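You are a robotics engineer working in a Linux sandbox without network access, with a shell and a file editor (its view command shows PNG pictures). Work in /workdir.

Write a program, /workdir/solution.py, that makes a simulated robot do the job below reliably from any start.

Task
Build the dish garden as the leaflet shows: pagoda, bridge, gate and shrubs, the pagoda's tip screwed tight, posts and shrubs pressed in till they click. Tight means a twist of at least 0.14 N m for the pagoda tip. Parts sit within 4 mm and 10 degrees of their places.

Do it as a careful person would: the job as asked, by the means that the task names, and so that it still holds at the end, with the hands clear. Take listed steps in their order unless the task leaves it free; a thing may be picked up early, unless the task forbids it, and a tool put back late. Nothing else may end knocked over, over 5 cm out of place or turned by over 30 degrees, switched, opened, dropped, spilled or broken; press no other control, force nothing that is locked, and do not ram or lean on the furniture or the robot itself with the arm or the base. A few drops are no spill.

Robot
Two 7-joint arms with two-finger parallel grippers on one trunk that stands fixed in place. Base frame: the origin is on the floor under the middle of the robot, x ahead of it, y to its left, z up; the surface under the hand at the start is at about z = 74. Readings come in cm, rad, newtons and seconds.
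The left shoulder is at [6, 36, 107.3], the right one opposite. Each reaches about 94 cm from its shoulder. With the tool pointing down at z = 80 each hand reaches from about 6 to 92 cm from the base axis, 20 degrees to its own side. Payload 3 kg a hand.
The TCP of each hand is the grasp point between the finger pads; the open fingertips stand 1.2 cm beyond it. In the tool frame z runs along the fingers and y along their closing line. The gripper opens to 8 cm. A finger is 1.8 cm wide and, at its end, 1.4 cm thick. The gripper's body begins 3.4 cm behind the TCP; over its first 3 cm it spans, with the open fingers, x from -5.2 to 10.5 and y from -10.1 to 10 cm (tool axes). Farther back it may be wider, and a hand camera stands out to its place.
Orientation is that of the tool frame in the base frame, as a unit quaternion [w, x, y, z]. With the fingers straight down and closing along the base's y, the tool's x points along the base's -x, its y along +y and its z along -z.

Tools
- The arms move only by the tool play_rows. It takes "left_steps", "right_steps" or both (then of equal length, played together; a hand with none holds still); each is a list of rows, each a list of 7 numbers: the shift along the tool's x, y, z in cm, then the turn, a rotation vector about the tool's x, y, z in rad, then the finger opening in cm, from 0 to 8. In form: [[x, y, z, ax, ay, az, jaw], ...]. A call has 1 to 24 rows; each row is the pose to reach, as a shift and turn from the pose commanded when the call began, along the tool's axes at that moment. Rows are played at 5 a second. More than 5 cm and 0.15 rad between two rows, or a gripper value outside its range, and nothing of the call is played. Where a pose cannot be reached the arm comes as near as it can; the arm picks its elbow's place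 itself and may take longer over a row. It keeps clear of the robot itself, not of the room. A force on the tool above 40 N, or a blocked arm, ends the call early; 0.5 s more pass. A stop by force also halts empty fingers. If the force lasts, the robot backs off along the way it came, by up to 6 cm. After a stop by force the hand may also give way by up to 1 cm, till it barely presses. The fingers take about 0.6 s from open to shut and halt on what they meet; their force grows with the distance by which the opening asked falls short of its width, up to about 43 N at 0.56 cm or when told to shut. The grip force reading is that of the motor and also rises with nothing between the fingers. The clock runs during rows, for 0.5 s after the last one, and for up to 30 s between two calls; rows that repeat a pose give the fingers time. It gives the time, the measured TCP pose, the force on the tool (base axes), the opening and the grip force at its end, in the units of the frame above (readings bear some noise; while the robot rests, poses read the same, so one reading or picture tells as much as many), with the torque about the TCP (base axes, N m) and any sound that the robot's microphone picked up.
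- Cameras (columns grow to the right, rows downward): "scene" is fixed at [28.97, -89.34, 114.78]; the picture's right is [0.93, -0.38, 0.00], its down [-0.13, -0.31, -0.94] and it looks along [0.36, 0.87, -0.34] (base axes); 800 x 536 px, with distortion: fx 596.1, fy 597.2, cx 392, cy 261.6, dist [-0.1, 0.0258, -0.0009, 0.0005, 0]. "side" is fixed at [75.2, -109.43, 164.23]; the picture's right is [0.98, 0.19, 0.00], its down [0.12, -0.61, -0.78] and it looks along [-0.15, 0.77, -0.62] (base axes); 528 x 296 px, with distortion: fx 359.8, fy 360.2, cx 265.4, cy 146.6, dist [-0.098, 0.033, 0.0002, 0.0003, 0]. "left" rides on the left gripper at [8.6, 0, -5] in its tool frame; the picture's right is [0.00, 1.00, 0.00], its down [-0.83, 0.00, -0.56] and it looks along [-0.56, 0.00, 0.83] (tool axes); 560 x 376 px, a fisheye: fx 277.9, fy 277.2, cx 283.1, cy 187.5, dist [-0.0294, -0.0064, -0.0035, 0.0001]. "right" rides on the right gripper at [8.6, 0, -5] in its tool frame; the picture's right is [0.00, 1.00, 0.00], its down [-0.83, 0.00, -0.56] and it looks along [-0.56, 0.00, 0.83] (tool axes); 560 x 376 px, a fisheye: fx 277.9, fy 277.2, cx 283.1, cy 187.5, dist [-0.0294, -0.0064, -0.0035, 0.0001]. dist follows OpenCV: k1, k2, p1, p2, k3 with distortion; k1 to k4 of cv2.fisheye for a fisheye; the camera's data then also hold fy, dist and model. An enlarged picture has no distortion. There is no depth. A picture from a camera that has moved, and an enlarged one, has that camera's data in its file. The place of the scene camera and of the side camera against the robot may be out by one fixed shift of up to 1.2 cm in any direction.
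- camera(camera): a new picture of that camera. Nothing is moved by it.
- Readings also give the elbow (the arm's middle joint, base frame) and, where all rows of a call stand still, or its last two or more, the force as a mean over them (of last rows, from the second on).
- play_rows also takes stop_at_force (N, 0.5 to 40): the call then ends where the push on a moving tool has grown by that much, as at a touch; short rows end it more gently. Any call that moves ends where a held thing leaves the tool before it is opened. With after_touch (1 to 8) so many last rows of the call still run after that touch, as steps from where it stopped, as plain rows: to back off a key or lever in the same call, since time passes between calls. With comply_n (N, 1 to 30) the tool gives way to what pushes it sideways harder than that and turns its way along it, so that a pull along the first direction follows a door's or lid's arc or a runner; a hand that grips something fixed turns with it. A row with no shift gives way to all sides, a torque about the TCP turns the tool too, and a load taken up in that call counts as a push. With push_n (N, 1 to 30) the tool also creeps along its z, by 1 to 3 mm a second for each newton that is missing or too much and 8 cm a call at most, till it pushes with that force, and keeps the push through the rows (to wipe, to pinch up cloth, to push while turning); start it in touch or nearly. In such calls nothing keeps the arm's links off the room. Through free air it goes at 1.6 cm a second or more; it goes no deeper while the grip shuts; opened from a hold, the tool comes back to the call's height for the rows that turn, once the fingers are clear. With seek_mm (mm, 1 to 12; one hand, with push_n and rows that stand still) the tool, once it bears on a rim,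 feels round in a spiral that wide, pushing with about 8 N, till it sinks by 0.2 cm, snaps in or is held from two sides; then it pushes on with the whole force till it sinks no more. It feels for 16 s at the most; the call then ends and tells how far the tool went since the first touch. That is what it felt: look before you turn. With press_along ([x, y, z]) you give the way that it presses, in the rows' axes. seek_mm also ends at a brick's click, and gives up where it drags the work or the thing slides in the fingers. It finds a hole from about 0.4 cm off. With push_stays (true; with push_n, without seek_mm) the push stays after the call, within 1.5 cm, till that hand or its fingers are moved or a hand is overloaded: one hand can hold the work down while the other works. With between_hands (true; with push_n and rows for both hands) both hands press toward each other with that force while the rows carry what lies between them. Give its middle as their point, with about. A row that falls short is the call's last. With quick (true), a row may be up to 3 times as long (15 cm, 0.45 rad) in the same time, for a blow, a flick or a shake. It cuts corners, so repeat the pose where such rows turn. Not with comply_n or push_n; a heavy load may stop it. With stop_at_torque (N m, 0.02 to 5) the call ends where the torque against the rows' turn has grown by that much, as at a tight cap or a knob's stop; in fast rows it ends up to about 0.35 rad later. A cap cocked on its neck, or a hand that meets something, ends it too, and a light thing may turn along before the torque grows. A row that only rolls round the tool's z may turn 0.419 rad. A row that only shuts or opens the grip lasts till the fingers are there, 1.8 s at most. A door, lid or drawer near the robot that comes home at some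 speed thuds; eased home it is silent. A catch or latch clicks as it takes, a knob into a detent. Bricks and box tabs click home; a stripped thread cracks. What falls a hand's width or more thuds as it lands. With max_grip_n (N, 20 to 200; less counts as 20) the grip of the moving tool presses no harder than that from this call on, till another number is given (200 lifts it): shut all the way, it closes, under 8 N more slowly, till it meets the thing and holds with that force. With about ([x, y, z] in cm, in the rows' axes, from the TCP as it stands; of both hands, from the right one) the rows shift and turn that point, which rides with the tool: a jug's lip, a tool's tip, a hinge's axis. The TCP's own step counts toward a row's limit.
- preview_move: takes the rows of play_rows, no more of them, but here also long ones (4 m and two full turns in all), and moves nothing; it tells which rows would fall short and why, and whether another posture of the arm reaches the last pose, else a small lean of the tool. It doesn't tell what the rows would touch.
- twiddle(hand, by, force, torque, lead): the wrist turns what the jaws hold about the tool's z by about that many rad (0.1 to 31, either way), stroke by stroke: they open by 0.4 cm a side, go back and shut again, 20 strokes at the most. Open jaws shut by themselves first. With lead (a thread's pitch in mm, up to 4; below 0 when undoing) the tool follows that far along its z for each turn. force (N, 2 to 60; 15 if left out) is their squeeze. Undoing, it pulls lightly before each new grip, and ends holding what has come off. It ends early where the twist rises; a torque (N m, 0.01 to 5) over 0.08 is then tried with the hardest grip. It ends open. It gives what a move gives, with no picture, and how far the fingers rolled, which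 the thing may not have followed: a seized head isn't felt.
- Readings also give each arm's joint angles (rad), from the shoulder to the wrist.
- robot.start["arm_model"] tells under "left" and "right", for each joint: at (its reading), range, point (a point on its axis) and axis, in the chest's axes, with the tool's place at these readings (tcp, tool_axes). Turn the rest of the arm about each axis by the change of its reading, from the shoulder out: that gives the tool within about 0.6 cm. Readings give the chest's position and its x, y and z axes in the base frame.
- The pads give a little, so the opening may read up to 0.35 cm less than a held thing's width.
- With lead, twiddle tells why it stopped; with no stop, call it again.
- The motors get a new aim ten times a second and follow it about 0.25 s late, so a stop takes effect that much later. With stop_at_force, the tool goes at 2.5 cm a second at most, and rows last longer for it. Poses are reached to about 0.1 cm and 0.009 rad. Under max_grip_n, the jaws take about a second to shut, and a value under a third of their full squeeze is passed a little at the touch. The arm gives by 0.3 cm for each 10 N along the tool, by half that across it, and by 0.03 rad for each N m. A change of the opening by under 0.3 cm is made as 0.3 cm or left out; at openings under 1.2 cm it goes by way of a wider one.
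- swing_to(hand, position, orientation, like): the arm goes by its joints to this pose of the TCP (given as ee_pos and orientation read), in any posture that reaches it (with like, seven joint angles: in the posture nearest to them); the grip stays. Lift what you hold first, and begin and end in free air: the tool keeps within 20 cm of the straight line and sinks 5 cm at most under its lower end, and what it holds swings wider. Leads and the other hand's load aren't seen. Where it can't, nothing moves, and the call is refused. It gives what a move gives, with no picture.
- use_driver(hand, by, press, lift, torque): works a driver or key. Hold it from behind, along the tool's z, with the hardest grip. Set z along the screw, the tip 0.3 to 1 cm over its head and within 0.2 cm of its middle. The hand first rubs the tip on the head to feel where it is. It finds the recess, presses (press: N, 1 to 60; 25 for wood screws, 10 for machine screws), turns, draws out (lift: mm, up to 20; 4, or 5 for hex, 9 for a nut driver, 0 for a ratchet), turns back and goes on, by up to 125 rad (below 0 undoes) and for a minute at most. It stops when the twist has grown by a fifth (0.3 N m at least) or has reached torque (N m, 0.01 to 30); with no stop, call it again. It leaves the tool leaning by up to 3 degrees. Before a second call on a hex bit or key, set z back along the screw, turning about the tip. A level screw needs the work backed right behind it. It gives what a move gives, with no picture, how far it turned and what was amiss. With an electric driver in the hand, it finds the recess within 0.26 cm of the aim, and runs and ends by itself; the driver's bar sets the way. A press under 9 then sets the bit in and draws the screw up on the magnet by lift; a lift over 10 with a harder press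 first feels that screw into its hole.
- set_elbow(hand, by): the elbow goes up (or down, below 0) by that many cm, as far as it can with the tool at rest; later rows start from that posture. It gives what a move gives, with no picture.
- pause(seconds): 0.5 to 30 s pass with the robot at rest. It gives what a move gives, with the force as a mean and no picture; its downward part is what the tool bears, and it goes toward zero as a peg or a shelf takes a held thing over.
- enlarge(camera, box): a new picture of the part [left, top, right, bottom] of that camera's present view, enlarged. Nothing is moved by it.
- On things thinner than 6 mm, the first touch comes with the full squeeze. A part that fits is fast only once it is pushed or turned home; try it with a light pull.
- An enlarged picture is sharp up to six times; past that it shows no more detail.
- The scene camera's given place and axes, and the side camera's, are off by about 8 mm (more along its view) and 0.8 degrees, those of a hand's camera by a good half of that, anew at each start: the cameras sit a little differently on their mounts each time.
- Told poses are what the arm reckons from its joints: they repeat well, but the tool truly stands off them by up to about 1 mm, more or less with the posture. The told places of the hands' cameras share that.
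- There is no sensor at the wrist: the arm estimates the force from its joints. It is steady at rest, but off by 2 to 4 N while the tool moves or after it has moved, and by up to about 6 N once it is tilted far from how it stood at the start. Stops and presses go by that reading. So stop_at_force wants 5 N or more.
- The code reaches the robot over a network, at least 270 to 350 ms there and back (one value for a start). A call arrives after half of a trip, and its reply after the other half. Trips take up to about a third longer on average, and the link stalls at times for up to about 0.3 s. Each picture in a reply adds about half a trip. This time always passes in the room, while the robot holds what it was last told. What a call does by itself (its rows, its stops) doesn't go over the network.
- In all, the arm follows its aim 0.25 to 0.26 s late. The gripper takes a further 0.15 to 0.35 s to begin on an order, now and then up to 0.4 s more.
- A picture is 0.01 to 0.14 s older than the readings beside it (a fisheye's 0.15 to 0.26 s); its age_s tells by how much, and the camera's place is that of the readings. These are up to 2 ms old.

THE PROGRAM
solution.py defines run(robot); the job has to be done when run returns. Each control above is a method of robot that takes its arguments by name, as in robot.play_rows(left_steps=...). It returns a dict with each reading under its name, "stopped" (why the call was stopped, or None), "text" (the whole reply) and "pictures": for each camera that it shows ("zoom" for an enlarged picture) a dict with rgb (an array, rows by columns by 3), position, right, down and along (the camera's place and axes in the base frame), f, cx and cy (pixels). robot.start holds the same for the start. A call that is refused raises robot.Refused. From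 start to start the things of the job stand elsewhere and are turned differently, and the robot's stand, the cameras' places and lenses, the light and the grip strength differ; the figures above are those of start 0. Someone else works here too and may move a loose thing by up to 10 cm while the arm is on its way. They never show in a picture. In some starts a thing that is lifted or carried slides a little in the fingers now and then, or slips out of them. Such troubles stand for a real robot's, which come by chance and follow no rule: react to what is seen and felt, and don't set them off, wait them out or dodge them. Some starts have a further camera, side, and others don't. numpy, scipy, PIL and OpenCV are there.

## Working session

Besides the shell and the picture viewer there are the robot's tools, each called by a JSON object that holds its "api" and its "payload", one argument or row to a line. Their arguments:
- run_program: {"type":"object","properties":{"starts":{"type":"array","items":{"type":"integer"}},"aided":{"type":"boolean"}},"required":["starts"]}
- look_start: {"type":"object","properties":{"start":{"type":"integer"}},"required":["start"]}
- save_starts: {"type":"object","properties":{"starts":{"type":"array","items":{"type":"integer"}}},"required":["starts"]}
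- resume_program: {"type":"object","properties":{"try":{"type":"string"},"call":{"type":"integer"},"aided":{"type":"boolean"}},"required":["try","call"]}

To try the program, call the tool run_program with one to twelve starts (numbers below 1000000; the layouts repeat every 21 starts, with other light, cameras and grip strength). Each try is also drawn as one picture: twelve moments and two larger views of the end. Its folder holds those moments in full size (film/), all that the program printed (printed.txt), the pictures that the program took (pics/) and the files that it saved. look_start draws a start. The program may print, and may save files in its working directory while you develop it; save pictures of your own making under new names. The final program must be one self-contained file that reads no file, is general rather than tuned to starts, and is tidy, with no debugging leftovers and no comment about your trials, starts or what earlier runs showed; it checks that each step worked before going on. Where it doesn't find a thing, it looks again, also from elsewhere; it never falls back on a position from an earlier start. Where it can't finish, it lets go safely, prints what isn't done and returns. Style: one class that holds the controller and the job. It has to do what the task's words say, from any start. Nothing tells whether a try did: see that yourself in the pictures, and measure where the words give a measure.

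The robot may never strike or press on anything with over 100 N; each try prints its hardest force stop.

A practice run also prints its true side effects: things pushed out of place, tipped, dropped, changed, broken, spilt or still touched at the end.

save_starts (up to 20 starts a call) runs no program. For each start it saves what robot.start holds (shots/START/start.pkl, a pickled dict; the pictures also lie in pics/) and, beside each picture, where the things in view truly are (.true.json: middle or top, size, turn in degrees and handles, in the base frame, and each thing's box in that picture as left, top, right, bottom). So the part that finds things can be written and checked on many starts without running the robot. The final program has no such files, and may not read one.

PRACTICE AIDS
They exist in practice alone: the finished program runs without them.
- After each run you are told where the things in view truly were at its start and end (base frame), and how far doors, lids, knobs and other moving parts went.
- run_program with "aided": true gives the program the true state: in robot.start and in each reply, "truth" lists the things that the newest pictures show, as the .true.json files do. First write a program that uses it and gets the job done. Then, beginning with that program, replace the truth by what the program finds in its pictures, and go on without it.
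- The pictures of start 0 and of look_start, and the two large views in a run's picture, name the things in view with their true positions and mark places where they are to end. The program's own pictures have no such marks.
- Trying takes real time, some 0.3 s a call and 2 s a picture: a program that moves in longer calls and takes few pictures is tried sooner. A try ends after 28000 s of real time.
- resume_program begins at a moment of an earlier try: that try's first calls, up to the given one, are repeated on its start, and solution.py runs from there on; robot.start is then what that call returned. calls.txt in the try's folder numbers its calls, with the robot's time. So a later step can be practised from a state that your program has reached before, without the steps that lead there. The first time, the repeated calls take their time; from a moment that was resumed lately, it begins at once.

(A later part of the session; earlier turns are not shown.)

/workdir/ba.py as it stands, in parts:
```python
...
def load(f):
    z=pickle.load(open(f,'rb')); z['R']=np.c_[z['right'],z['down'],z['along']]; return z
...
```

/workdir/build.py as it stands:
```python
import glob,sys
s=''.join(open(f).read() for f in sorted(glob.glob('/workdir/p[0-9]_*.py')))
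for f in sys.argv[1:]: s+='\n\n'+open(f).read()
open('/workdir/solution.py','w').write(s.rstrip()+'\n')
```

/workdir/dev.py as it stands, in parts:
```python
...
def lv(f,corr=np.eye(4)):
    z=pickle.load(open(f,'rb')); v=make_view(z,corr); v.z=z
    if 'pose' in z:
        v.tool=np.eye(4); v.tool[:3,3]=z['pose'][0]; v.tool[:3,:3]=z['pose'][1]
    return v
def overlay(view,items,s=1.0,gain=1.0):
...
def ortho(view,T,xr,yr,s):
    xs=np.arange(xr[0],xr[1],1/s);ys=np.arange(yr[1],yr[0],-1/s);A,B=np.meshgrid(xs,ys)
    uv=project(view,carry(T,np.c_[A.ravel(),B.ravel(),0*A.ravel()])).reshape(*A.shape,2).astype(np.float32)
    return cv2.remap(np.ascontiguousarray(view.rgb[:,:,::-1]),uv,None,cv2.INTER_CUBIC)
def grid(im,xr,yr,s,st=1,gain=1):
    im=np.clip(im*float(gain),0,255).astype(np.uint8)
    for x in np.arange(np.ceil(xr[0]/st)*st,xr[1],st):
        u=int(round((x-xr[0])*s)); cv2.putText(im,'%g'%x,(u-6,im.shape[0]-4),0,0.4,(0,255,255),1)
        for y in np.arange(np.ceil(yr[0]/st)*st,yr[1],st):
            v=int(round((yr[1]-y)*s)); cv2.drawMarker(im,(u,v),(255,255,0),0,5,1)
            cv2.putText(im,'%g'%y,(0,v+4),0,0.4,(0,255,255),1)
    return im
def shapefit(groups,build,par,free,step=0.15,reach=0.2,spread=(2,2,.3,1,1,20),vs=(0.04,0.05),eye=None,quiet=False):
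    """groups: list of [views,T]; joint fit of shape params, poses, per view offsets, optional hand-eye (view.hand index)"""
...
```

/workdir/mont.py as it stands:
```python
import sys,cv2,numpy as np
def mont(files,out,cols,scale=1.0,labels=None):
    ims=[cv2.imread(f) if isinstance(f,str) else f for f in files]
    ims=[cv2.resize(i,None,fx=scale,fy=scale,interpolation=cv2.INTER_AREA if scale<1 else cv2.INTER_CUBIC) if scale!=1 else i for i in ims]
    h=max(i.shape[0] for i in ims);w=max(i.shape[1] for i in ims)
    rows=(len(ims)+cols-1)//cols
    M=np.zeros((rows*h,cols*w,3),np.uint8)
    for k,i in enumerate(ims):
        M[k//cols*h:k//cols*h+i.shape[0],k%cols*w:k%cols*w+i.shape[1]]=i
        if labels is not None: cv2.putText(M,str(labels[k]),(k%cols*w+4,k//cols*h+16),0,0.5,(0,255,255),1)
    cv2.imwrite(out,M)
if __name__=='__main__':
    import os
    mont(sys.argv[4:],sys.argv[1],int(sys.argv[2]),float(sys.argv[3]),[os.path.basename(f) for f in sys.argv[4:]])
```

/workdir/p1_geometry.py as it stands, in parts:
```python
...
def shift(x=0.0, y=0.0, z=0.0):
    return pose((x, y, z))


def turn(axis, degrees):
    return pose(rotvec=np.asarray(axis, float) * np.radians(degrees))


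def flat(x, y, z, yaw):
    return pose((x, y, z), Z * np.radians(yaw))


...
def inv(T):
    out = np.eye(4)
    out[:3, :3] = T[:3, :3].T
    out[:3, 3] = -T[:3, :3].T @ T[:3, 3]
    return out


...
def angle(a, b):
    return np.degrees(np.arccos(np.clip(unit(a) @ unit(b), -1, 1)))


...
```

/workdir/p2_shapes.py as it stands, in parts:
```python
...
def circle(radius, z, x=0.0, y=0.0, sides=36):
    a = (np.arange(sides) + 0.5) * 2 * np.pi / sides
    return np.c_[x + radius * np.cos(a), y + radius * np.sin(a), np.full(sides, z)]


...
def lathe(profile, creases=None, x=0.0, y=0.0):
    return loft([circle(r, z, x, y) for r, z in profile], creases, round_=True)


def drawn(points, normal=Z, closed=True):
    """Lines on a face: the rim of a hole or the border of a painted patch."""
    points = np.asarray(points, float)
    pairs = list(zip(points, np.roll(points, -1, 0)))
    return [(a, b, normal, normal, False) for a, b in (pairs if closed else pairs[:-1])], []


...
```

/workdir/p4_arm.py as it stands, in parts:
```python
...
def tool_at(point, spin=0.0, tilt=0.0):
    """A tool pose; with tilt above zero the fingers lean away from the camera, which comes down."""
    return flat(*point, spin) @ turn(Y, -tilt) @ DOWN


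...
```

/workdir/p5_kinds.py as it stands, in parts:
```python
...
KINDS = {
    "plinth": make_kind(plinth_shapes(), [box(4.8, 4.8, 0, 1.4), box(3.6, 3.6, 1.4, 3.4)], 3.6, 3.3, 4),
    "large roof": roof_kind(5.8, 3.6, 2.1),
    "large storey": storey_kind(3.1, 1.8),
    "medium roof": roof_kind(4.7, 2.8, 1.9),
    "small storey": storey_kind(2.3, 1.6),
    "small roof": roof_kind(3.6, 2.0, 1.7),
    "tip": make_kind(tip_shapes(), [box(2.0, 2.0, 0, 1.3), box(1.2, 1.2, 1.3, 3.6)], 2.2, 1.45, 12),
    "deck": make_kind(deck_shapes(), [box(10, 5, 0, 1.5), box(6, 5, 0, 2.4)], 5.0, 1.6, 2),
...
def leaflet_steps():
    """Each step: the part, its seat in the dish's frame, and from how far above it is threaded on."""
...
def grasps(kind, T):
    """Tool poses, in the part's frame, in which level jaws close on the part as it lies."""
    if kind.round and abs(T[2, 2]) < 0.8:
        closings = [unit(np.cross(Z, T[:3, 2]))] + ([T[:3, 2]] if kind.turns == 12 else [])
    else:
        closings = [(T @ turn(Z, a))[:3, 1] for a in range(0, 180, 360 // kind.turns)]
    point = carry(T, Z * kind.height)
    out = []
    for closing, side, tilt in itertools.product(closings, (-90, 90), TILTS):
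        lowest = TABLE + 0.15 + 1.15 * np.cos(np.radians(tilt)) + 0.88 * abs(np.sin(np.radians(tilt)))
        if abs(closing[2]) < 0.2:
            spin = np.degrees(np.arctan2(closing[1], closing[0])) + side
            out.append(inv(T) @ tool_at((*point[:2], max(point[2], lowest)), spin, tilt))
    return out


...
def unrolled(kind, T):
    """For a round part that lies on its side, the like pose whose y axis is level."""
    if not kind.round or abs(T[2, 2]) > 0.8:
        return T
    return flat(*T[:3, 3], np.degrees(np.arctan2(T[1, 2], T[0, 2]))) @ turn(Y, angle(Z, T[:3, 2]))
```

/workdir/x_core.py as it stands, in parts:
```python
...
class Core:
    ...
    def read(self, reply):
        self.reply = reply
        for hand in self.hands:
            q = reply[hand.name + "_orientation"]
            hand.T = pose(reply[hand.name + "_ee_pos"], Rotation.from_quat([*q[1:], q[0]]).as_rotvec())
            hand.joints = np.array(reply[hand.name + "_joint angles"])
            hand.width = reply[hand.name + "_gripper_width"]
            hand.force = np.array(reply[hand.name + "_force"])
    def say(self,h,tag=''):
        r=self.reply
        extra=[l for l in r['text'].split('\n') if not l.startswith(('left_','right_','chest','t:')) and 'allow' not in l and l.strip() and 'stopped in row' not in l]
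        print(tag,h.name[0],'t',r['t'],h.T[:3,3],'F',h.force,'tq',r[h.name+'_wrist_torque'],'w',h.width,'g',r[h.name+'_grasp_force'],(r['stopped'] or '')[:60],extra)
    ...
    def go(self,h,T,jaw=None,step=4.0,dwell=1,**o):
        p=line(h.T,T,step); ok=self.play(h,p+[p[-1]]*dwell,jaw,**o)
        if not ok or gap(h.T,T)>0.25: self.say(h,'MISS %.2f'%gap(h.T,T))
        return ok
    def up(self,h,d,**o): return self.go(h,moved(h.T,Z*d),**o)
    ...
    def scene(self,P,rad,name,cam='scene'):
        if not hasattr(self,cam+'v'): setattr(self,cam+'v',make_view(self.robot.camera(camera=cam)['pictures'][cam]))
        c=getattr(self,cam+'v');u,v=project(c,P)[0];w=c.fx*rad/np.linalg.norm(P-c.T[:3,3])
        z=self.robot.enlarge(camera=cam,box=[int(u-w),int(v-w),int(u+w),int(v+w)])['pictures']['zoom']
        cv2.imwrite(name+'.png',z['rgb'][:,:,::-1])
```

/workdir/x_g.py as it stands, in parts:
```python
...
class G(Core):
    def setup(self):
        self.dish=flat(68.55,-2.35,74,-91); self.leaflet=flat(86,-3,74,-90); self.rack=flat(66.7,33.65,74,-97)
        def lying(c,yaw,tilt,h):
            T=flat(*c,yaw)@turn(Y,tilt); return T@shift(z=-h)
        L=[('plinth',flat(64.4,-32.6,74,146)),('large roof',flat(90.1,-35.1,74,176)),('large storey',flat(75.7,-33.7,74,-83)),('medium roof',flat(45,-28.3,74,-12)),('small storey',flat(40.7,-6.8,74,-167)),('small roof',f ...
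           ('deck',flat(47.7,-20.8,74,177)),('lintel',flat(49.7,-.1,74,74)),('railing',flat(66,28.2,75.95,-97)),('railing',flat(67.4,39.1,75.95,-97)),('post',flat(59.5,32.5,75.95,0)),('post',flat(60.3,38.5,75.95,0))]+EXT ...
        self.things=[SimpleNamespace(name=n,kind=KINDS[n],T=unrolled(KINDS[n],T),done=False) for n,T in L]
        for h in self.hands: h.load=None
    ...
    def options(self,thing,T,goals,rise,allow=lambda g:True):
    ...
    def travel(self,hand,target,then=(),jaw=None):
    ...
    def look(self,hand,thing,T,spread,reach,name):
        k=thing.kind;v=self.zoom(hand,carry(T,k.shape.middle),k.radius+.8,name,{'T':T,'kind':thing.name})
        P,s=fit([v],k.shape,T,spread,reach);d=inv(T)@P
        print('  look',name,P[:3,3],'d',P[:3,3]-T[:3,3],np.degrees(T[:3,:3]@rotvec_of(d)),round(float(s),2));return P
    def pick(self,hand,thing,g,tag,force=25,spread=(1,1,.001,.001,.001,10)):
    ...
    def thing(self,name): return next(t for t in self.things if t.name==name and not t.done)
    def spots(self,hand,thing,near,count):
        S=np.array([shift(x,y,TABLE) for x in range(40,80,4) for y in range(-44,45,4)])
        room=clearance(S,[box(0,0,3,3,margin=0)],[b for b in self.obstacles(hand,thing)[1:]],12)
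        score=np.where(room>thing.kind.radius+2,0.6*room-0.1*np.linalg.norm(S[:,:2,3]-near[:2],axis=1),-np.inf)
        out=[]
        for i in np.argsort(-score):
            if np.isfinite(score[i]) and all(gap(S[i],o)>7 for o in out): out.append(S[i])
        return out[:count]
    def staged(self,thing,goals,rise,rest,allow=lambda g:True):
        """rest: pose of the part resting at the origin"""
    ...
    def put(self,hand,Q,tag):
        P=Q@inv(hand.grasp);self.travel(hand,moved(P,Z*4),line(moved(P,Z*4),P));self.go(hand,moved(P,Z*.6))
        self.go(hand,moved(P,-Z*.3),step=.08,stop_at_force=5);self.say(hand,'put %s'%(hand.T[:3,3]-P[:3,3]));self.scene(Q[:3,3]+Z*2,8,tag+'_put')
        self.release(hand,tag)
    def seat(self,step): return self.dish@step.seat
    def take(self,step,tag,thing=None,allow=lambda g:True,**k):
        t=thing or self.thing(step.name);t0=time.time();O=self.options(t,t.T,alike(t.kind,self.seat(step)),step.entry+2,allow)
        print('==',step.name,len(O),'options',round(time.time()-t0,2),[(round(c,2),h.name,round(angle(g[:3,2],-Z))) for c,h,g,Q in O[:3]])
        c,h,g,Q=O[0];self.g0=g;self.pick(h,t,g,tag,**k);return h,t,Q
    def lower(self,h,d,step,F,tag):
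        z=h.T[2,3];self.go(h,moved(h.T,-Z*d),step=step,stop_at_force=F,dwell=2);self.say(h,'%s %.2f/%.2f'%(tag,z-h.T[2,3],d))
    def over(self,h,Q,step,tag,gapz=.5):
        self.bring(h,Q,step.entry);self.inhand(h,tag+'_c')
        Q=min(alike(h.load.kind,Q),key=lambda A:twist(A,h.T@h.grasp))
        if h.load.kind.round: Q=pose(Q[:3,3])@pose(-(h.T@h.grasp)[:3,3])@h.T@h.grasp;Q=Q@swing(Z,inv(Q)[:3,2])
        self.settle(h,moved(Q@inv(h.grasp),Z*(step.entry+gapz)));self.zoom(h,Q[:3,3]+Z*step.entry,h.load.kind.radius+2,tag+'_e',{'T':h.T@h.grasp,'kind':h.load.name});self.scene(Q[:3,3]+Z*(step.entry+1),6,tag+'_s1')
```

```bash
cd /workdir; cat runs/015_start0/printed.txt | cut -c1-200 | head -34; tail -3 runs/015_start0/calls.txt
```

```text
staged 0.2911740622410971 1.510392189025879
right [[-0.259 -0.007  0.966 -0.378]
 [-0.966 -0.    -0.259  0.   ]
 [ 0.002 -1.    -0.006  1.453]
 [ 0.     0.     0.     1.   ]] [[  0.      0.5     0.866  68.   ]
 [ -0.      0.866  -0.5   -40.   ]
 [ -1.      0.      0.     75.1  ]
 [  0.      0.      0.      1.   ]]
  travel right z 96.5 1 22 [ 0.115  0.771  0.143  1.632 -0.48   0.857 -1.026] dq 0.0
  look tip0_a [ 70.35  -23.348  75.101] d [-0.105 -0.007  0.   ] [ 0.    -0.     0.273] 0.99
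down [ 0.061 -0.004  0.051] r t 280.6 [ 71.86 -23.32  75.54] F [ 0.8 -0.1  1.9] tq [0.03, 0.16, 0.0] w 5.42 g 0.0  []
grip r t 282.6 [ 71.85 -23.32  75.54] F [ 0.9 -0.2  1.9] tq [0.08, 0.2, -0.03] w 3.56 g 22.4  []
lift r t 285.3 [ 71.89 -23.32  80.49] F [-0.3 -0.9  0.9] tq [0.11, -0.05, -0.06] w 3.56 g 22.4  []
  look tip0_b [ 70.141 -23.484  80.295] d [-0.249 -0.136  0.244] [3.083 8.188 4.637] 0.8
  travel right z 79.5 1 6 [ 0.037  0.703 -0.056  1.787 -0.44   0.77  -0.62 ] dq 0.0
MISS 0.67 r t 291.0 [ 69.57 -40.83  75.89] F [0.4 0.2 1.9] tq [-0.13, 0.03, -0.09] w 3.56 g 22.2 stopped in row 5 (right hand): the force on the tool changed []
put [0.083 0.025 0.364] r t 291.0 [ 69.57 -40.83  75.89] F [0.4 0.2 1.9] tq [-0.13, 0.03, -0.09] w 3.56 g 22.2 stopped in row 5 (right hand): the force on the tool changed []
grip r t 293.1 [ 69.61 -40.86  76.02] F [ 2.1 -1.3  4. ] tq [0.0, 0.09, -0.07] w 5.33 g 0.1  []
  look tip0_d [ 68.527 -39.444  75.099] d [ 0.438  0.526 -0.354] [  1.73   -0.931 -12.104] 0.99
  in dish [37.088  0.625  1.099] [-38.021  83.985  38.063]
[(np.float64(0.28), 'right', 42), (np.float64(0.34), 'right', 48), (np.float64(0.35), 'right', 28), (np.float64(0.74), 'right', 37)]
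  travel right z 78.8 1 21 [-0.185  1.059 -0.002  1.094  0.36   1.641  0.45 ] dq 0.01
  look tip1_a [ 68.586 -39.435  75.099] d [0.059 0.009 0.   ] [-0.    -0.    -0.421] 0.99
down [ 0.009 -0.031  0.047] r t 305.2 [ 69.66 -40.45  75.64] F [0.5 0.5 2.9] tq [-0.15, -0.04, 0.09] w 5.36 g 0.0  []
grip r t 307.8 [ 69.67 -40.45  75.66] F [0.6 0.3 2.8] tq [-0.13, -0.02, 0.09] w 1.98 g 23.8  []
lift r t 310.1 [ 69.68 -40.45  80.6 ] F [0.6 0.7 0. ] tq [-0.02, 0.11, -0.01] w 1.98 g 23.8  []
  look tip1_b [ 68.651 -39.504  79.708] d [ 0.054 -0.071 -0.332] [-1.043 -2.224  0.095] 0.95
  travel right z 79.9 1 34 [-0.344  1.021  0.571  1.314 -0.419  1.473 -2.847] dq 0.02
MISS 0.40 r t 323.5 [ 68.47 -32.    75.98] F [1.6 0.9 1.1] tq [-0.03, 0.18, 0.05] w 1.98 g 24.1 stopped in row 11 (right hand): the force on the tool change []
put [0.036 0.014 0.097] r t 323.5 [ 68.47 -32.    75.98] F [1.6 0.9 1.1] tq [-0.03, 0.18, 0.05] w 1.98 g 24.1 stopped in row 11 (right hand): the force on the tool change []
grip r t 325.6 [ 68.47 -32.01  75.97] F [1.2 0.7 1. ] tq [-0.03, 0.17, 0.06] w 5.39 g 0.0  []
  look tip1_d [ 68.697 -32.006  74.375] d [ 0.658 -0.02  -0.004] [ -0.855 -17.269  -0.772] 0.66
  in dish [29.649  0.664  0.375] [ 25.889  24.817 -87.042]
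  look tip_up [ 68.279 -31.987  74.   ] d [0.242 0.013 0.   ] [ 0. -0. -0.] 0.84
205 355.7 s enlarge
206 356.1 s enlarge
207 360.9 s play_rows
```

```bash
cd /workdir; cat > x_b.py <<'E'
def run(robot):
    c=G(robot);c.setup();S=leaflet_steps();h=c.right;h.jaw=0
    for s in S[:7]: t=c.thing(s.name);t.T=c.seat(s);t.done=True
    h.load=t;h.grasp=inv(h.T)@flat(72.49,-10.93,90.40,0)
    c.lower(h,0.8,.05,5,'touch');print('tip z',(inv(c.dish)@h.T@h.grasp)[2,3])
    for k in range(3):
        c.read(robot.twiddle(hand='right',by=25,force=15,torque=0.19,lead=1.0));c.say(h,'tw %s'%h.joints)
        c.scene(h.T[:3,3],5,'tw%d'%k)
        if 'tight' in c.reply['text'] or c.reply['stopped']: break
    h.jaw=4;h.load=None;c.up(h,4)
    t.T=c.look(h,t,t.T,(.3,.3,.5,3,3,3),.5,'tip_end');print((inv(c.dish)@t.T)[:3,3])
    for tilt,jaw in((0,3),(-42,3),(28,3)):
        c.travel(h,tool_at((62,-36,78),90,tilt),jaw=jaw);c.go(h,tool_at((62,-36,75.7),90,tilt));c.lower(h,1.0,.04,5,'table %d'%tilt);c.up(h,3)
E
python3 build.py x_const.py x_core.py x_g.py x_b.py; cd runs/015_start0;python3 ../../mont.py ../../v/a.png 6 0.5 tip0_{a,s0,b,put}.png tip1_{a,s0,b,put,d}.png tip2_{b,e,s1}.png
```

```text
(no output)
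```

{"api": "resume_program", "payload": {
  "try": "015_start0",
  "call": 207
}}

```text
start 0: the program ran to its end; ended at 398 s after 20 calls; force stops 0; side effects: none; picture: runs/016_start0/film.png
truly, at the start (base frame, cm): garden dish middle [68.6, -2.3, 82.4], turned -91.0 degrees; pagoda plinth middle [64.4, -32.6, 75.7], turned 146.0 degrees; large roof middle [90.1, -35.1, 75.0], turned 176.0 degrees; large storey middle [75.7, -33.7, 74.9], turned -83.0 degrees; medium roof middle [45.0, -28.3, 74.9], turned -12.0 degrees; small storey middle [40.7, -6.8, 74.8], turned -167.0 degrees; small roof middle [69.0, -45.3, 74.8], turned -165.0 degrees; bridge railing middle [67.4, 39.1, 78.0], turned -97.0 degrees; bridge railing middle [66.0, 28.2, 78.0], turned -97.0 degrees; bridge deck middle [47.7, -20.8, 75.2], turned 177.0 degrees; gate lintel middle [49.7, -0.1, 74.7], turned 164.0 degrees; pagoda tip middle [72.2, -23.3, 75.1], turned 1.0 degrees; gate post middle [60.3, 38.5, 79.2], turned 83.0 degrees; gate post middle [59.5, 32.5, 79.2], turned 83.0 degrees; green shrub middle [90.1, 25.0, 75.9], turned 106.0 degrees; red shrub middle [56.6, 41.1, 76.3], turned -148.0 degrees
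truly, at the end (base frame, cm): garden dish middle [68.6, -2.3, 82.4], turned -91.0 degrees; pagoda plinth middle [72.5, -10.9, 78.9], turned 89.0 degrees; large roof middle [72.4, -10.9, 81.6], turned 179.0 degrees; large storey middle [72.4, -10.9, 83.6], turned -91.0 degrees; medium roof middle [72.4, -10.9, 85.4], turned 179.0 degrees; small storey middle [72.4, -10.9, 87.2], turned -91.0 degrees; small roof middle [72.5, -10.9, 88.8], turned 179.0 degrees; bridge railing middle [67.4, 39.1, 78.0], turned -97.0 degrees; bridge railing middle [66.0, 28.2, 78.0], turned -97.0 degrees; bridge deck middle [47.7, -20.8, 75.2], turned 177.0 degrees; gate lintel middle [49.7, -0.1, 74.7], turned 164.0 degrees; pagoda tip middle [62.8, -32.1, 74.9], turned -45.0 degrees; gate post middle [60.3, 38.5, 79.2], turned 83.0 degrees; gate post middle [59.5, 32.5, 79.2], turned 83.0 degrees; green shrub middle [90.1, 25.0, 75.9], turned 106.0 degrees; red shrub middle [56.6, 41.1, 76.3], turned -148.0 degrees
MISS 0.80 r t 364.2 [ 72.48 -10.85  92.07] F [0.7 0.2 3. ] tq [-0.06, -0.01, 0.06] w 0.0 g 33.1 stopped in row 7 (right hand): the force on the tool changed []
touch 0.00/0.80 r t 364.2 [ 72.48 -10.85  92.07] F [0.7 0.2 3. ] tq [-0.06, -0.01, 0.06] w 0.0 g 33.1 stopped in row 7 (right hand): the force on the tool changed []
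tip z 16.40000000000001
tw [ 0.286  0.658  0.093  1.504 -0.058  0.983  0.377] r t 366.6 [ 72.48 -10.85  92.07] F [0.6 0.4 2.3] tq [-0.07, -0.03, 0.05] w 0.0 g 33.3 the jaws are shut, and hold nothing ['fingers rolled: 0.0', 'strokes: 0', 'stopped: the jaws are shut, and hold nothing']
  look tip_end [ 72.294 -10.854  89.943] d [-0.107  0.064  0.143] [-0.034  4.165  0.056] 0.7
[ 8.438  3.892 15.943]
  travel right z 100.1 1 20 [-0.129  0.555  0.115  2.154 -0.133  0.436 -1.485] dq 0.01
MISS 0.46 r t 380.6 [ 61.96 -36.04  75.23] F [0.  0.8 3.2] tq [-0.05, 0.09, 0.16] w 3.04 g 0.0 stopped in row 19 (right hand): the force on the tool change []
table 0 0.54/1.00 r t 380.6 [ 61.96 -36.04  75.23] F [0.  0.8 3.2] tq [-0.05, 0.09, 0.16] w 3.04 g 0.0 stopped in row 19 (right hand): the force on the tool change []
  travel right z 78.0 1 6 [ 0.501  0.675 -0.353  2.012 -0.723  0.799 -0.768] dq 0.02
MISS 0.83 r t 388.3 [ 62.01 -36.02  75.51] F [-1.3  0.6  1.1] tq [-0.1, -0.19, -0.07] w 3.04 g 0.0 stopped in row 11 (right hand): the force on the tool change []
table -42 0.17/1.00 r t 388.3 [ 62.01 -36.02  75.51] F [-1.3  0.6  1.1] tq [-0.1, -0.19, -0.07] w 3.04 g 0.0 stopped in row 11 (right hand): the force on the tool change []
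  travel right z 78.0 1 10 [-0.66   0.679  0.562  2.107  0.274  0.548 -2.   ] dq 0.02
MISS 0.79 r t 396.6 [ 61.94 -35.95  75.5 ] F [ 1.  -0.5  1.4] tq [-0.04, 0.1, 0.14] w 3.04 g 0.0 stopped in row 10 (right hand): the force on the tool change []
table 28 0.21/1.00 r t 396.6 [ 61.94 -35.95  75.5 ] F [ 1.  -0.5  1.4] tq [-0.04, 0.1, 0.14] w 3.04 g 0.0 stopped in row 10 (right hand): the force on the tool change []
```

View /workdir/v/a.png

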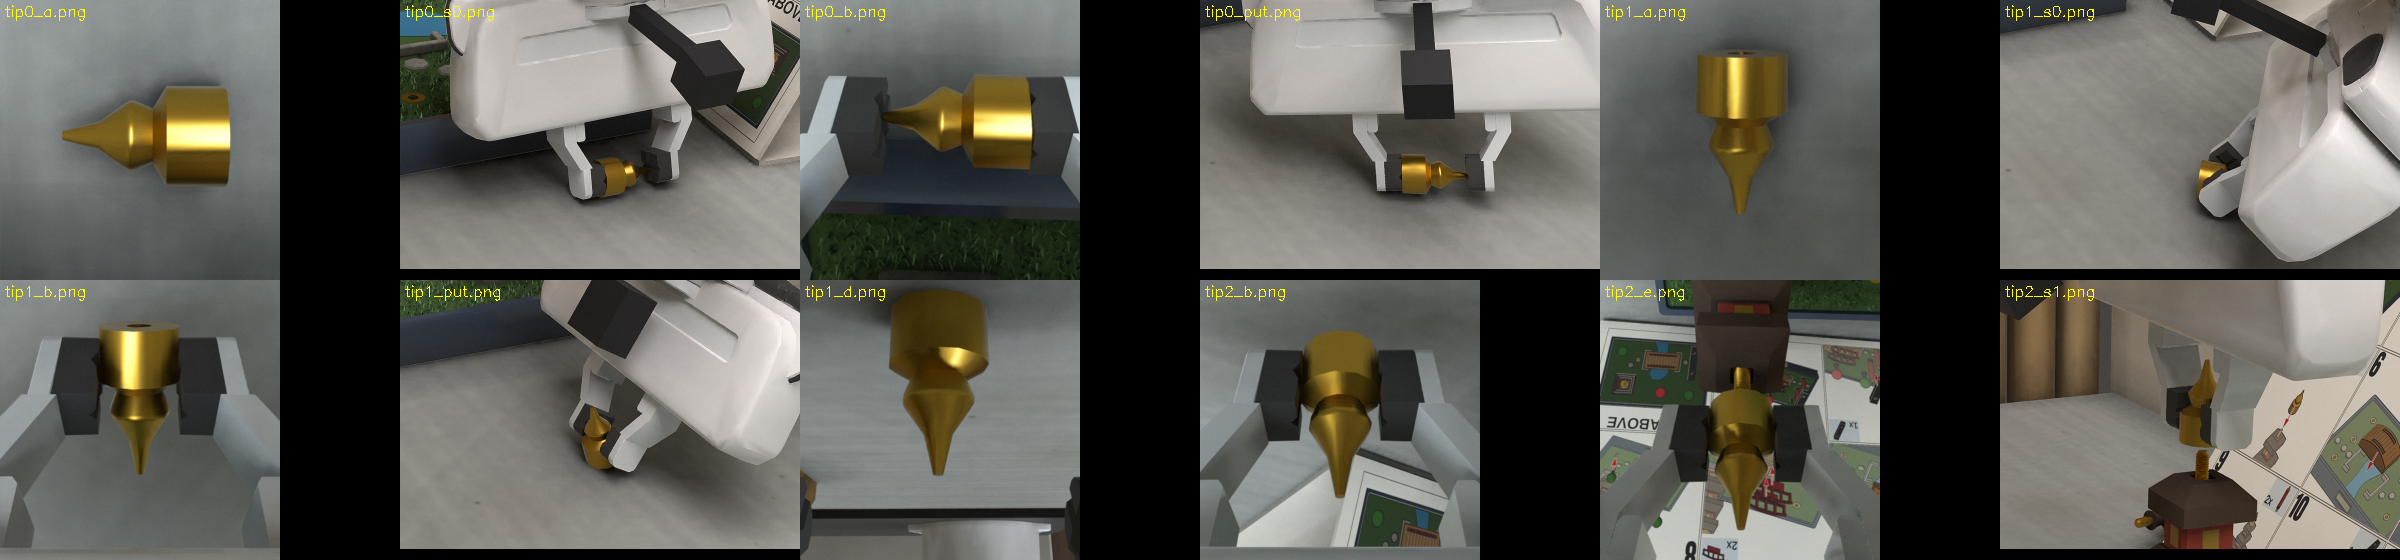

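```bash
cd /workdir; ls runs/016_start0 runs/016_start0/film runs/016_start0/pics | head -50; diff <(head -207 runs/015_start0/calls.txt) <(head -207 runs/016_start0/calls.txt) | head -20
```

```text
runs/016_start0:
calls.txt
film
film.png
pics
printed.txt
solution.py
tip_end.pkl
tip_end.png
tw0.png

runs/016_start0/film:
00_267s.png
01_283s.png
02_283s.png
03_301s.png
04_319s.png
05_337s.png
06_337s.png
07_355s.png
08_367s.png
09_388s.png
10_388s.png
11_398s.png

runs/016_start0/pics:
251_left.json
251_left.png
252_right.json
252_right.png
255_scene.json
255_scene.png
256_zoom.json
256_zoom.png
258_zoom.json
258_zoom.png
181,207c181,207
< 181 315.9 s play_rows
< 182 319.3 s play_rows
< 183 320.5 s play_rows
< 184 323.5 s play_rows
< 185 323.8 s enlarge
< 186 325.6 s play_rows
< 187 327.2 s play_rows
< 188 327.6 s enlarge
< 189 328.0 s enlarge
< 190 333.6 s play_rows
< 191 336.0 s play_rows
< 192 336.3 s enlarge
< 193 337.8 s play_rows
< 194 340.6 s play_rows
< 195 343.2 s play_rows
< 196 343.5 s enlarge
< 197 345.5 s play_rows
< 198 345.8 s enlarge
< 199 349.1 s play_rows
```

View /workdir/runs/016_start0/film.png

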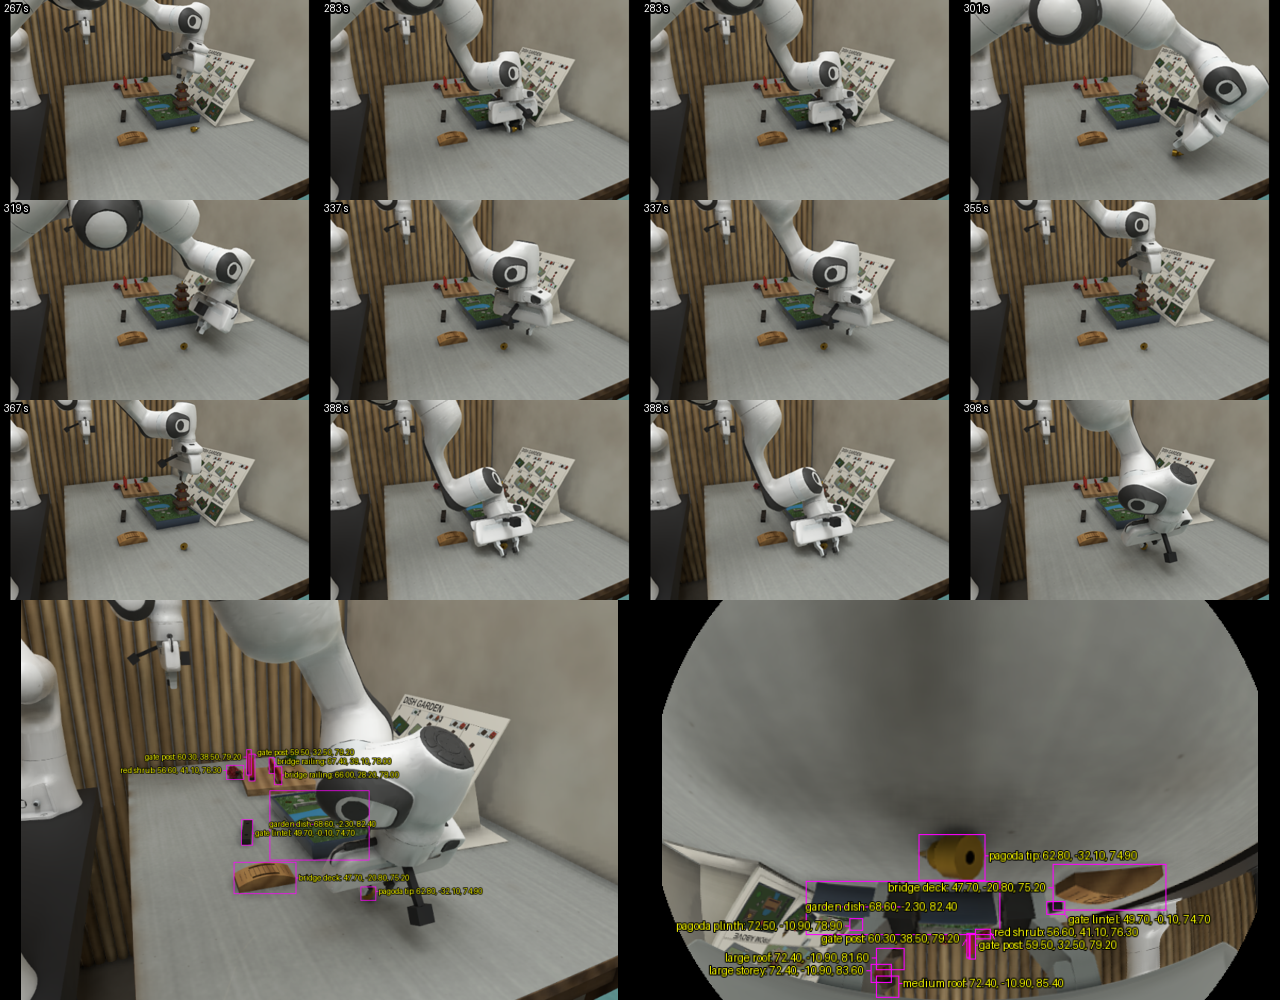

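```bash
cd /workdir; sed -i 's/2.2, 1.45, 12)/2.2, 1.0, 12)/; s/lowest = TABLE + 0.15 + 1.15 \* np.cos(np.radians(tilt)) + 0.88 \* abs/lowest = TABLE + 0.1 + 1.2 * np.cos(np.radians(tilt)) + 0.9 * abs/' p5_kinds.py; cat > x_b.py <<'E'
def run(robot):
    c=G(robot);c.setup();S=leaflet_steps()
    for s in S[:6]: t=c.thing(s.name);t.T=c.seat(s);t.done=True
    s=S[6];t=c.thing('tip');vertical=lambda g:angle(g[:3,2],-Z)<1
    UP=shift(1.1)@turn(Y,25)@shift(-1.1)
    ups=[A@turn(Z,a)@UP for A in c.spots(c.right,t,np.array([55,-20]),3) for a in range(0,360,30)]
    O=c.options(t,t.T,ups,5)
    if not O:
        _,h,g,R=c.staged(t,ups,5,shift(z=1.1)@turn(Y,90))
        print(h.name);c.pick(h,t,g,'tip0');c.put(h,R,'tip0')
        ups=[A@turn(Z,a)@UP for A in c.spots(c.right,t,t.T[:3,3],3) for a in range(0,360,30)]
        O=c.options(t,t.T,ups,5)
    print([(round(x,2),h.name,round(angle((t.T@g)[:3,2],-Z))) for x,h,g,Q in O]);_,h,g,R=O[0]
    c.pick(h,t,g,'tip1');c.put(h,R,'tip1')
    t.T=c.look(h,t,R@inv(UP),(1,1,.001,.001,.001,.001),.5,'tip_up')
    h,t,Q=c.take(s,'tip2',allow=vertical,spread=(1,1,.001,.001,.001,.001));c.over(h,Q,s,'tip2')
    c.lower(h,1.5,.06,5,'touch');print('tip z',(inv(c.dish)@h.T@h.grasp)[2,3])
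    for k in range(3):
        c.read(robot.twiddle(hand='right',by=25,force=15,torque=0.19,lead=1.0));c.say(h,'tw %s'%h.joints)
        c.scene(h.T[:3,3],5,'tw%d'%k)
        if 'tight' in c.reply['text'] or c.reply['stopped']: break
    h.jaw=4;h.load=None;c.up(h,4)
    t.T=c.look(h,t,c.seat(s),(.3,.3,.5,3,3,3),.5,'tip_end');print((inv(c.dish)@t.T)[:3,3])
E
python3 build.py x_const.py x_core.py x_g.py x_b.py
```

```text
(no output)
```

{"api": "resume_program", "payload": {
  "try": "013_start0",
  "call": 153
}}

```text
start 0: the program ran to its end; ended at 381 s after 57 calls; force stops 0; side effects: none; picture: runs/017_start0/film.png
truly, at the start (base frame, cm): garden dish middle [68.6, -2.3, 82.4], turned -91.0 degrees; pagoda plinth middle [64.4, -32.6, 75.7], turned 146.0 degrees; large roof middle [90.1, -35.1, 75.0], turned 176.0 degrees; large storey middle [75.7, -33.7, 74.9], turned -83.0 degrees; medium roof middle [45.0, -28.3, 74.9], turned -12.0 degrees; small storey middle [40.7, -6.8, 74.8], turned -167.0 degrees; small roof middle [69.0, -45.3, 74.8], turned -165.0 degrees; bridge railing middle [67.4, 39.1, 78.0], turned -97.0 degrees; bridge railing middle [66.0, 28.2, 78.0], turned -97.0 degrees; bridge deck middle [47.7, -20.8, 75.2], turned 177.0 degrees; gate lintel middle [49.7, -0.1, 74.7], turned 164.0 degrees; pagoda tip middle [72.2, -23.3, 75.1], turned 1.0 degrees; gate post middle [60.3, 38.5, 79.2], turned 83.0 degrees; gate post middle [59.5, 32.5, 79.2], turned 83.0 degrees; green shrub middle [90.1, 25.0, 75.9], turned 106.0 degrees; red shrub middle [56.6, 41.1, 76.3], turned -148.0 degrees
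truly, at the end (base frame, cm): garden dish middle [68.6, -2.4, 82.4], turned -91.0 degrees; pagoda plinth middle [72.5, -11.0, 78.9], turned 89.0 degrees; large roof middle [72.4, -10.9, 81.7], turned 179.0 degrees; large storey middle [72.4, -11.0, 83.6], turned -91.0 degrees; medium roof middle [72.4, -11.0, 85.4], turned 179.0 degrees; small storey middle [72.4, -10.9, 87.2], turned -91.0 degrees; small roof middle [72.4, -11.0, 88.8], turned -176.0 degrees; bridge railing middle [67.4, 39.1, 78.0], turned -97.0 degrees; bridge railing middle [66.0, 28.2, 78.0], turned -97.0 degrees; bridge deck middle [47.7, -20.8, 75.2], turned 177.0 degrees; gate lintel middle [49.7, -0.1, 74.7], turned 164.0 degrees; pagoda tip middle [75.4, -22.1, 75.8], turned -81.0 degrees; gate post middle [60.3, 38.5, 79.2], turned 83.0 degrees; gate post middle [59.5, 32.5, 79.2], turned 83.0 degrees; green shrub middle [90.1, 25.0, 75.9], turned 106.0 degrees; red shrub middle [56.6, 41.1, 76.3], turned -148.0 degrees
5, 0.0] w 1.98 g 23.2  []
  look tip1_b [ 68.19  -39.598  79.571] d [-0.114 -0.063 -0.01 ] [ 2.8    3.453 -0.44 ] 0.46
  travel right z 79.7 1 34 [-0.274  1.203  0.445  0.881 -0.415  1.522 -3.061] dq 0.02
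MISS 0.81 r t 322.8 [ 76.38 -40.24  76.26] F [0.5 1.1 0.6] tq [-0.18, 0.18, 0.0] w 1.98 g 23.0 stopped in row 5 (right hand): the force on the tool changed []
put [ 0.033 -0.002  0.511] r t 322.8 [ 76.38 -40.24  76.26] F [0.5 1.1 0.6] tq [-0.18, 0.18, 0.0] w 1.98 g 23.0 stopped in row 5 (right hand): the force on the tool changed []
grip r t 325.1 [ 76.38 -40.24  76.26] F [0.9 1.2 0.7] tq [-0.19, 0.2, 0.02] w 5.39 g 0.0  []
  look tip1_d [ 75.711 -40.047  74.946] d [-0.222 -0.045 -0.029] [-2.579  7.956 -1.438] 0.33
  in dish [37.566  7.818  0.946] [ 15.554  11.489 -88.947]
  look tip_up [ 76.081 -40.195  74.   ] d [ 0.081 -0.195  0.   ] [ 0. -0. -0.] 0.48
== tip 10 options 0.11 [(np.float64(0.2), 'right', 0), (np.float64(0.2), 'right', 0), (np.float64(0.2), 'right', 0)]
  travel right z 79.3 1 28 [-0.007  0.824 -0.061  1.546  0.061  0.777 -0.094] dq 0.01
  look tip2_a [ 76.342 -40.162  74.   ] d [0.261 0.033 0.   ] [-0.  0. -0.] 0.54
down [0.018 0.032 0.03 ] r t 339.7 [ 76.36 -40.13  75.33] F [ 0.2 -2.1  1.7] tq [0.17, 0.01, -0.06] w 5.39 g 0.0  []
grip r t 342.3 [ 76.37 -40.16  75.35] F [ 0.4 -2.2  1.6] tq [0.13, 0.01, -0.03] w 1.98 g 24.9  []
lift r t 344.6 [ 76.36 -40.14  80.29] F [ 1.6 -1.1  0.8] tq [0.03, 0.2, -0.09] w 1.98 g 24.7  []
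  look tip2_b [ 75.75  -40.134  79.534] d [-0.582  0.007  0.594] [ 0.583 -3.62   1.701] 0.75
  travel right z 97.1 1 14 [ 0.339  0.698  0.023  1.396 -0.003  1.101  0.403] dq 0.01
  look tip2_c [ 72.489 -10.806  92.506] d [-0.028  0.047  0.184] [ 0.286 -5.839 -1.656] 0.86
  settle 3 [ 0.085 -0.008  0.17 ]
MISS 1.49 r t 357.8 [ 73.22 -11.01  92.04] F [ 1.8 -0.4  1.8] tq [0.06, 0.08, 0.04] w 1.98 g 24.8 stopped in row 3 (right hand): the force on the tool changed []
touch 0.01/1.50 r t 357.8 [ 73.22 -11.01  92.04] F [ 1.8 -0.4  1.8] tq [0.06, 0.08, 0.04] w 1.98 g 24.8 stopped in row 3 (right hand): the force on the tool changed []
tip z 17.576574247255056
tw [ 0.136  0.787  0.305  1.297 -0.18   1.236 -1.084] r t 378.9 [ 72.69 -10.81  91.85] F [1.6 0.9 0.9] tq [-0.02, 0.08, 0.06] w 0.56 g 21.9 the grip shut on nothing ['heard: thud', 'fingers rolled: 1.571', 'strokes: 2', 'stopped: the grip shut on nothing']
  look tip_end [ 72.178 -10.022  89.346] d [-0.223  0.896 -0.454] [ 7.959  5.21  -0.175] 0.73
[ 7.608  3.762 15.346]
```

```bash
cd /workdir; cat runs/017_start0/printed.txt | cut -c1-200 | head -24; tail -3 runs/017_start0/calls.txt
```

```text
staged 0.2637181993431926 1.9904234409332275
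right
  travel right z 96.5 1 21 [ 0.113  0.759  0.145  1.656 -0.48   0.845 -1.028] dq 0.01
  look tip0_a [ 70.39  -23.353  75.101] d [-0.065 -0.011 -0.   ] [ 0.   -0.    0.19] 0.99
down [-0.03  -0.048 -0.032] r t 280.1 [ 71.36 -23.38  75.46] F [0.  0.3 1.6] tq [-0.1, 0.07, -0.07] w 5.42 g 0.0  []
grip r t 282.1 [ 71.36 -23.38  75.47] F [0.  0.6 1.5] tq [-0.14, 0.06, -0.06] w 3.56 g 22.9  []
lift r t 284.8 [ 71.35 -23.41  80.44] F [ 1.1  0.7 -0.9] tq [-0.25, 0.05, -0.18] w 3.56 g 22.9  []
  look tip0_b [ 70.425 -23.4    79.947] d [ 0.045 -0.017 -0.123] [-0.085 -2.526 -0.438] 0.57
  travel right z 79.5 1 6 [-0.077  0.716  0.052  1.737 -0.309  0.876 -0.873] dq 0.0
MISS 0.34 r t 291.8 [ 68.89 -40.48  75.58] F [-0.6  0.8  2.8] tq [-0.12, -0.02, 0.05] w 3.56 g 22.7 stopped in row 10 (right hand): the force on the tool change []
put [0.08  0.014 0.035] r t 291.8 [ 68.89 -40.48  75.58] F [-0.6  0.8  2.8] tq [-0.12, -0.02, 0.05] w 3.56 g 22.7 stopped in row 10 (right hand): the force on the tool change []
grip r t 293.9 [ 68.89 -40.47  75.61] F [-1.1  1.3  3.2] tq [-0.1, -0.13, -0.02] w 5.36 g 0.1  []
  look tip0_d [ 68.134 -39.747  74.661] d [ 0.055  0.242 -0.473] [-3.452 -3.624 -0.923] 0.49
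  in dish [37.398  0.237  0.661] [-44.285  76.554  48.257]
[(np.float64(0.23), 'right', 42), (np.float64(0.3), 'right', 28), (np.float64(0.3), 'right', 28), (np.float64(0.37), 'right', 15), (np.float64(0.69), 'right', 37), (np.float64(0.74), 'right', 48)]
  travel right z 78.6 1 18 [-0.141  1.096 -0.023  1.021  0.274  1.719  0.319] dq 0.01
  look tip1_a [ 68.324 -39.525  74.661] d [0.19  0.222 0.   ] [ 0.    -0.    -7.597] 0.48
down [-0.004  0.135  0.006] r t 305.7 [ 69.1  -40.01  75.6 ] F [0.8 0.2 2.7] tq [-0.06, 0.0, 0.06] w 5.36 g 0.1  []
grip r t 308.3 [ 69.11 -40.01  75.61] F [0.9 0.3 2.7] tq [-0.04, 0.01, 0.05] w 1.98 g 23.2  []
lift r t 310.6 [ 69.09 -40.02  80.53] F [ 0.9 -0.1  0.4] tq [0.1, 0.15, 0.0] w 1.98 g 23.2  []
  look tip1_b [ 68.19  -39.598  79.571] d [-0.114 -0.063 -0.01 ] [ 2.8    3.453 -0.44 ] 0.46
  travel right z 79.7 1 34 [-0.274  1.203  0.445  0.881 -0.415  1.522 -3.061] dq 0.02
MISS 0.81 r t 322.8 [ 76.38 -40.24  76.26] F [0.5 1.1 0.6] tq [-0.18, 0.18, 0.0] w 1.98 g 23.0 stopped in row 5 (right hand): the force on the tool changed []
put [ 0.033 -0.002  0.511] r t 322.8 [ 76.38 -40.24  76.26] F [0.5 1.1 0.6] tq [-0.18, 0.18, 0.0] w 1.98 g 23.0 stopped in row 5 (right hand): the force on the tool changed []
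208 379.2 s enlarge
209 380.7 s play_rows
210 381.0 s enlarge
```

```bash
cd /workdir/runs/017_start0;python3 ../../mont.py ../../v/a.png 5 0.5 tip0_{b,d}.png tip1_{a,b,put,d}.png tip2_{a,b,e,s1}.png
```

```text
(no output)
```

View /workdir/v/a.png

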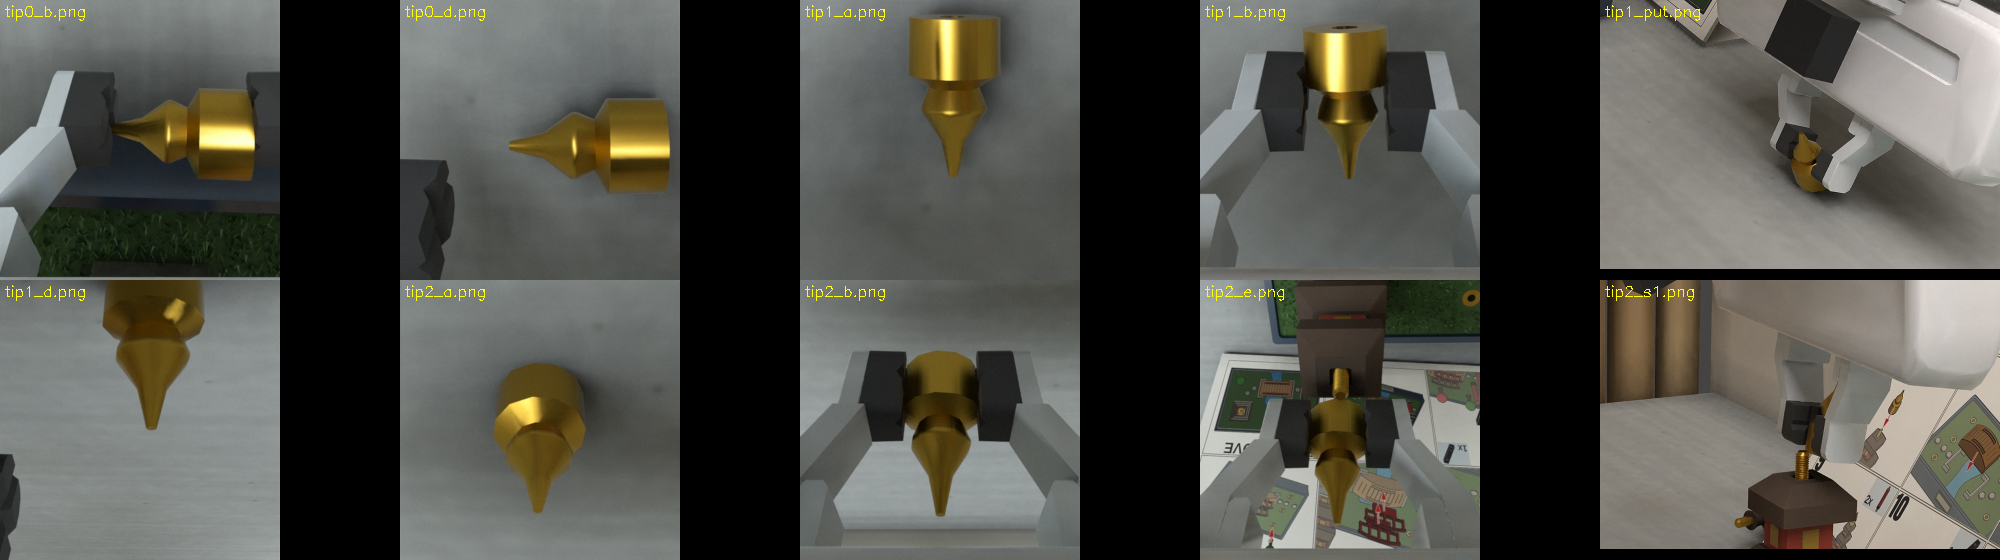

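```bash
cd /workdir; cat > t1.py <<'E'
from dev import *
eye=pickle.load(open('eye0.pkl','rb'))
def tip(R=1.085,h=1.3,r1=.46,z1=1.6,r2=.77,z2=2.05,r3=.55,z3=2.45,r4=.26,z4=2.9,r5=.09,z5=3.6):
    return [lathe([(R,0),(R,h),(r1,z1)],(0,1)),drawn(circle(0.337, 0, sides=16), -Z),lathe([(r1,z1),(r2,z2),(r3,z3),(r4,z4),(r5,z5)],(4,))]
import inspect
P={k:v.default for k,v in inspect.signature(tip).parameters.items()}
V=[lv(f,eye['right']) for f in ['runs/015_start0/tip0_a.pkl']+sorted(glob.glob('runs/007_start0/pagoda_tip_[123].pkl'))]
G=[[V,V[0].z['T']]]
v=lv('runs/015_start0/tip1_a.pkl',eye['right']);G.append([[v],v.z['T']])
v=lv('runs/015_start0/tip2_a.pkl',eye['right']);G.append([[v],flat(68.52,-31.97,74,0)])
par,m,_=shapefit(G,tip,P,list(P),.08,.2,spread=(1,1,.02,1,1,5))
ims=[overlay(v,[(m,T)],.9,1.3) for V,T in G for v in V]
T=unrolled(KINDS['tip'],G[1][1]);ims.append(grid(ortho(G[1][0][0],T@turn(Y,-90),(-.5,4),(-1.5,1.5),110),(-.5,4),(-1.5,1.5),110,.5,1.3))
mont(ims,'v/a.png',4)
E
python3 t1.py
```

```text
{'R': 1.081, 'h': 1.308, 'r1': 0.589, 'z1': 1.606, 'r2': 0.766, 'z2': 2.06, 'r3': 0.743, 'z3': 2.154, 'r4': 0.286, 'z4': 2.841, 'r5': 0.097, 'z5': 3.61} share 0.99 med 0.54
  pose [ 70.396 -23.354  75.118] [-0.677 89.914  0.698]
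  pose [ 68.582 -39.438  75.095] [ 33.335  85.424 -33.296]
  pose [ 68.492 -31.981  74.003] [0.05  0.173 0.732]
  view rms [0.027 0.02  0.009 0.007 0.011 0.007]
```

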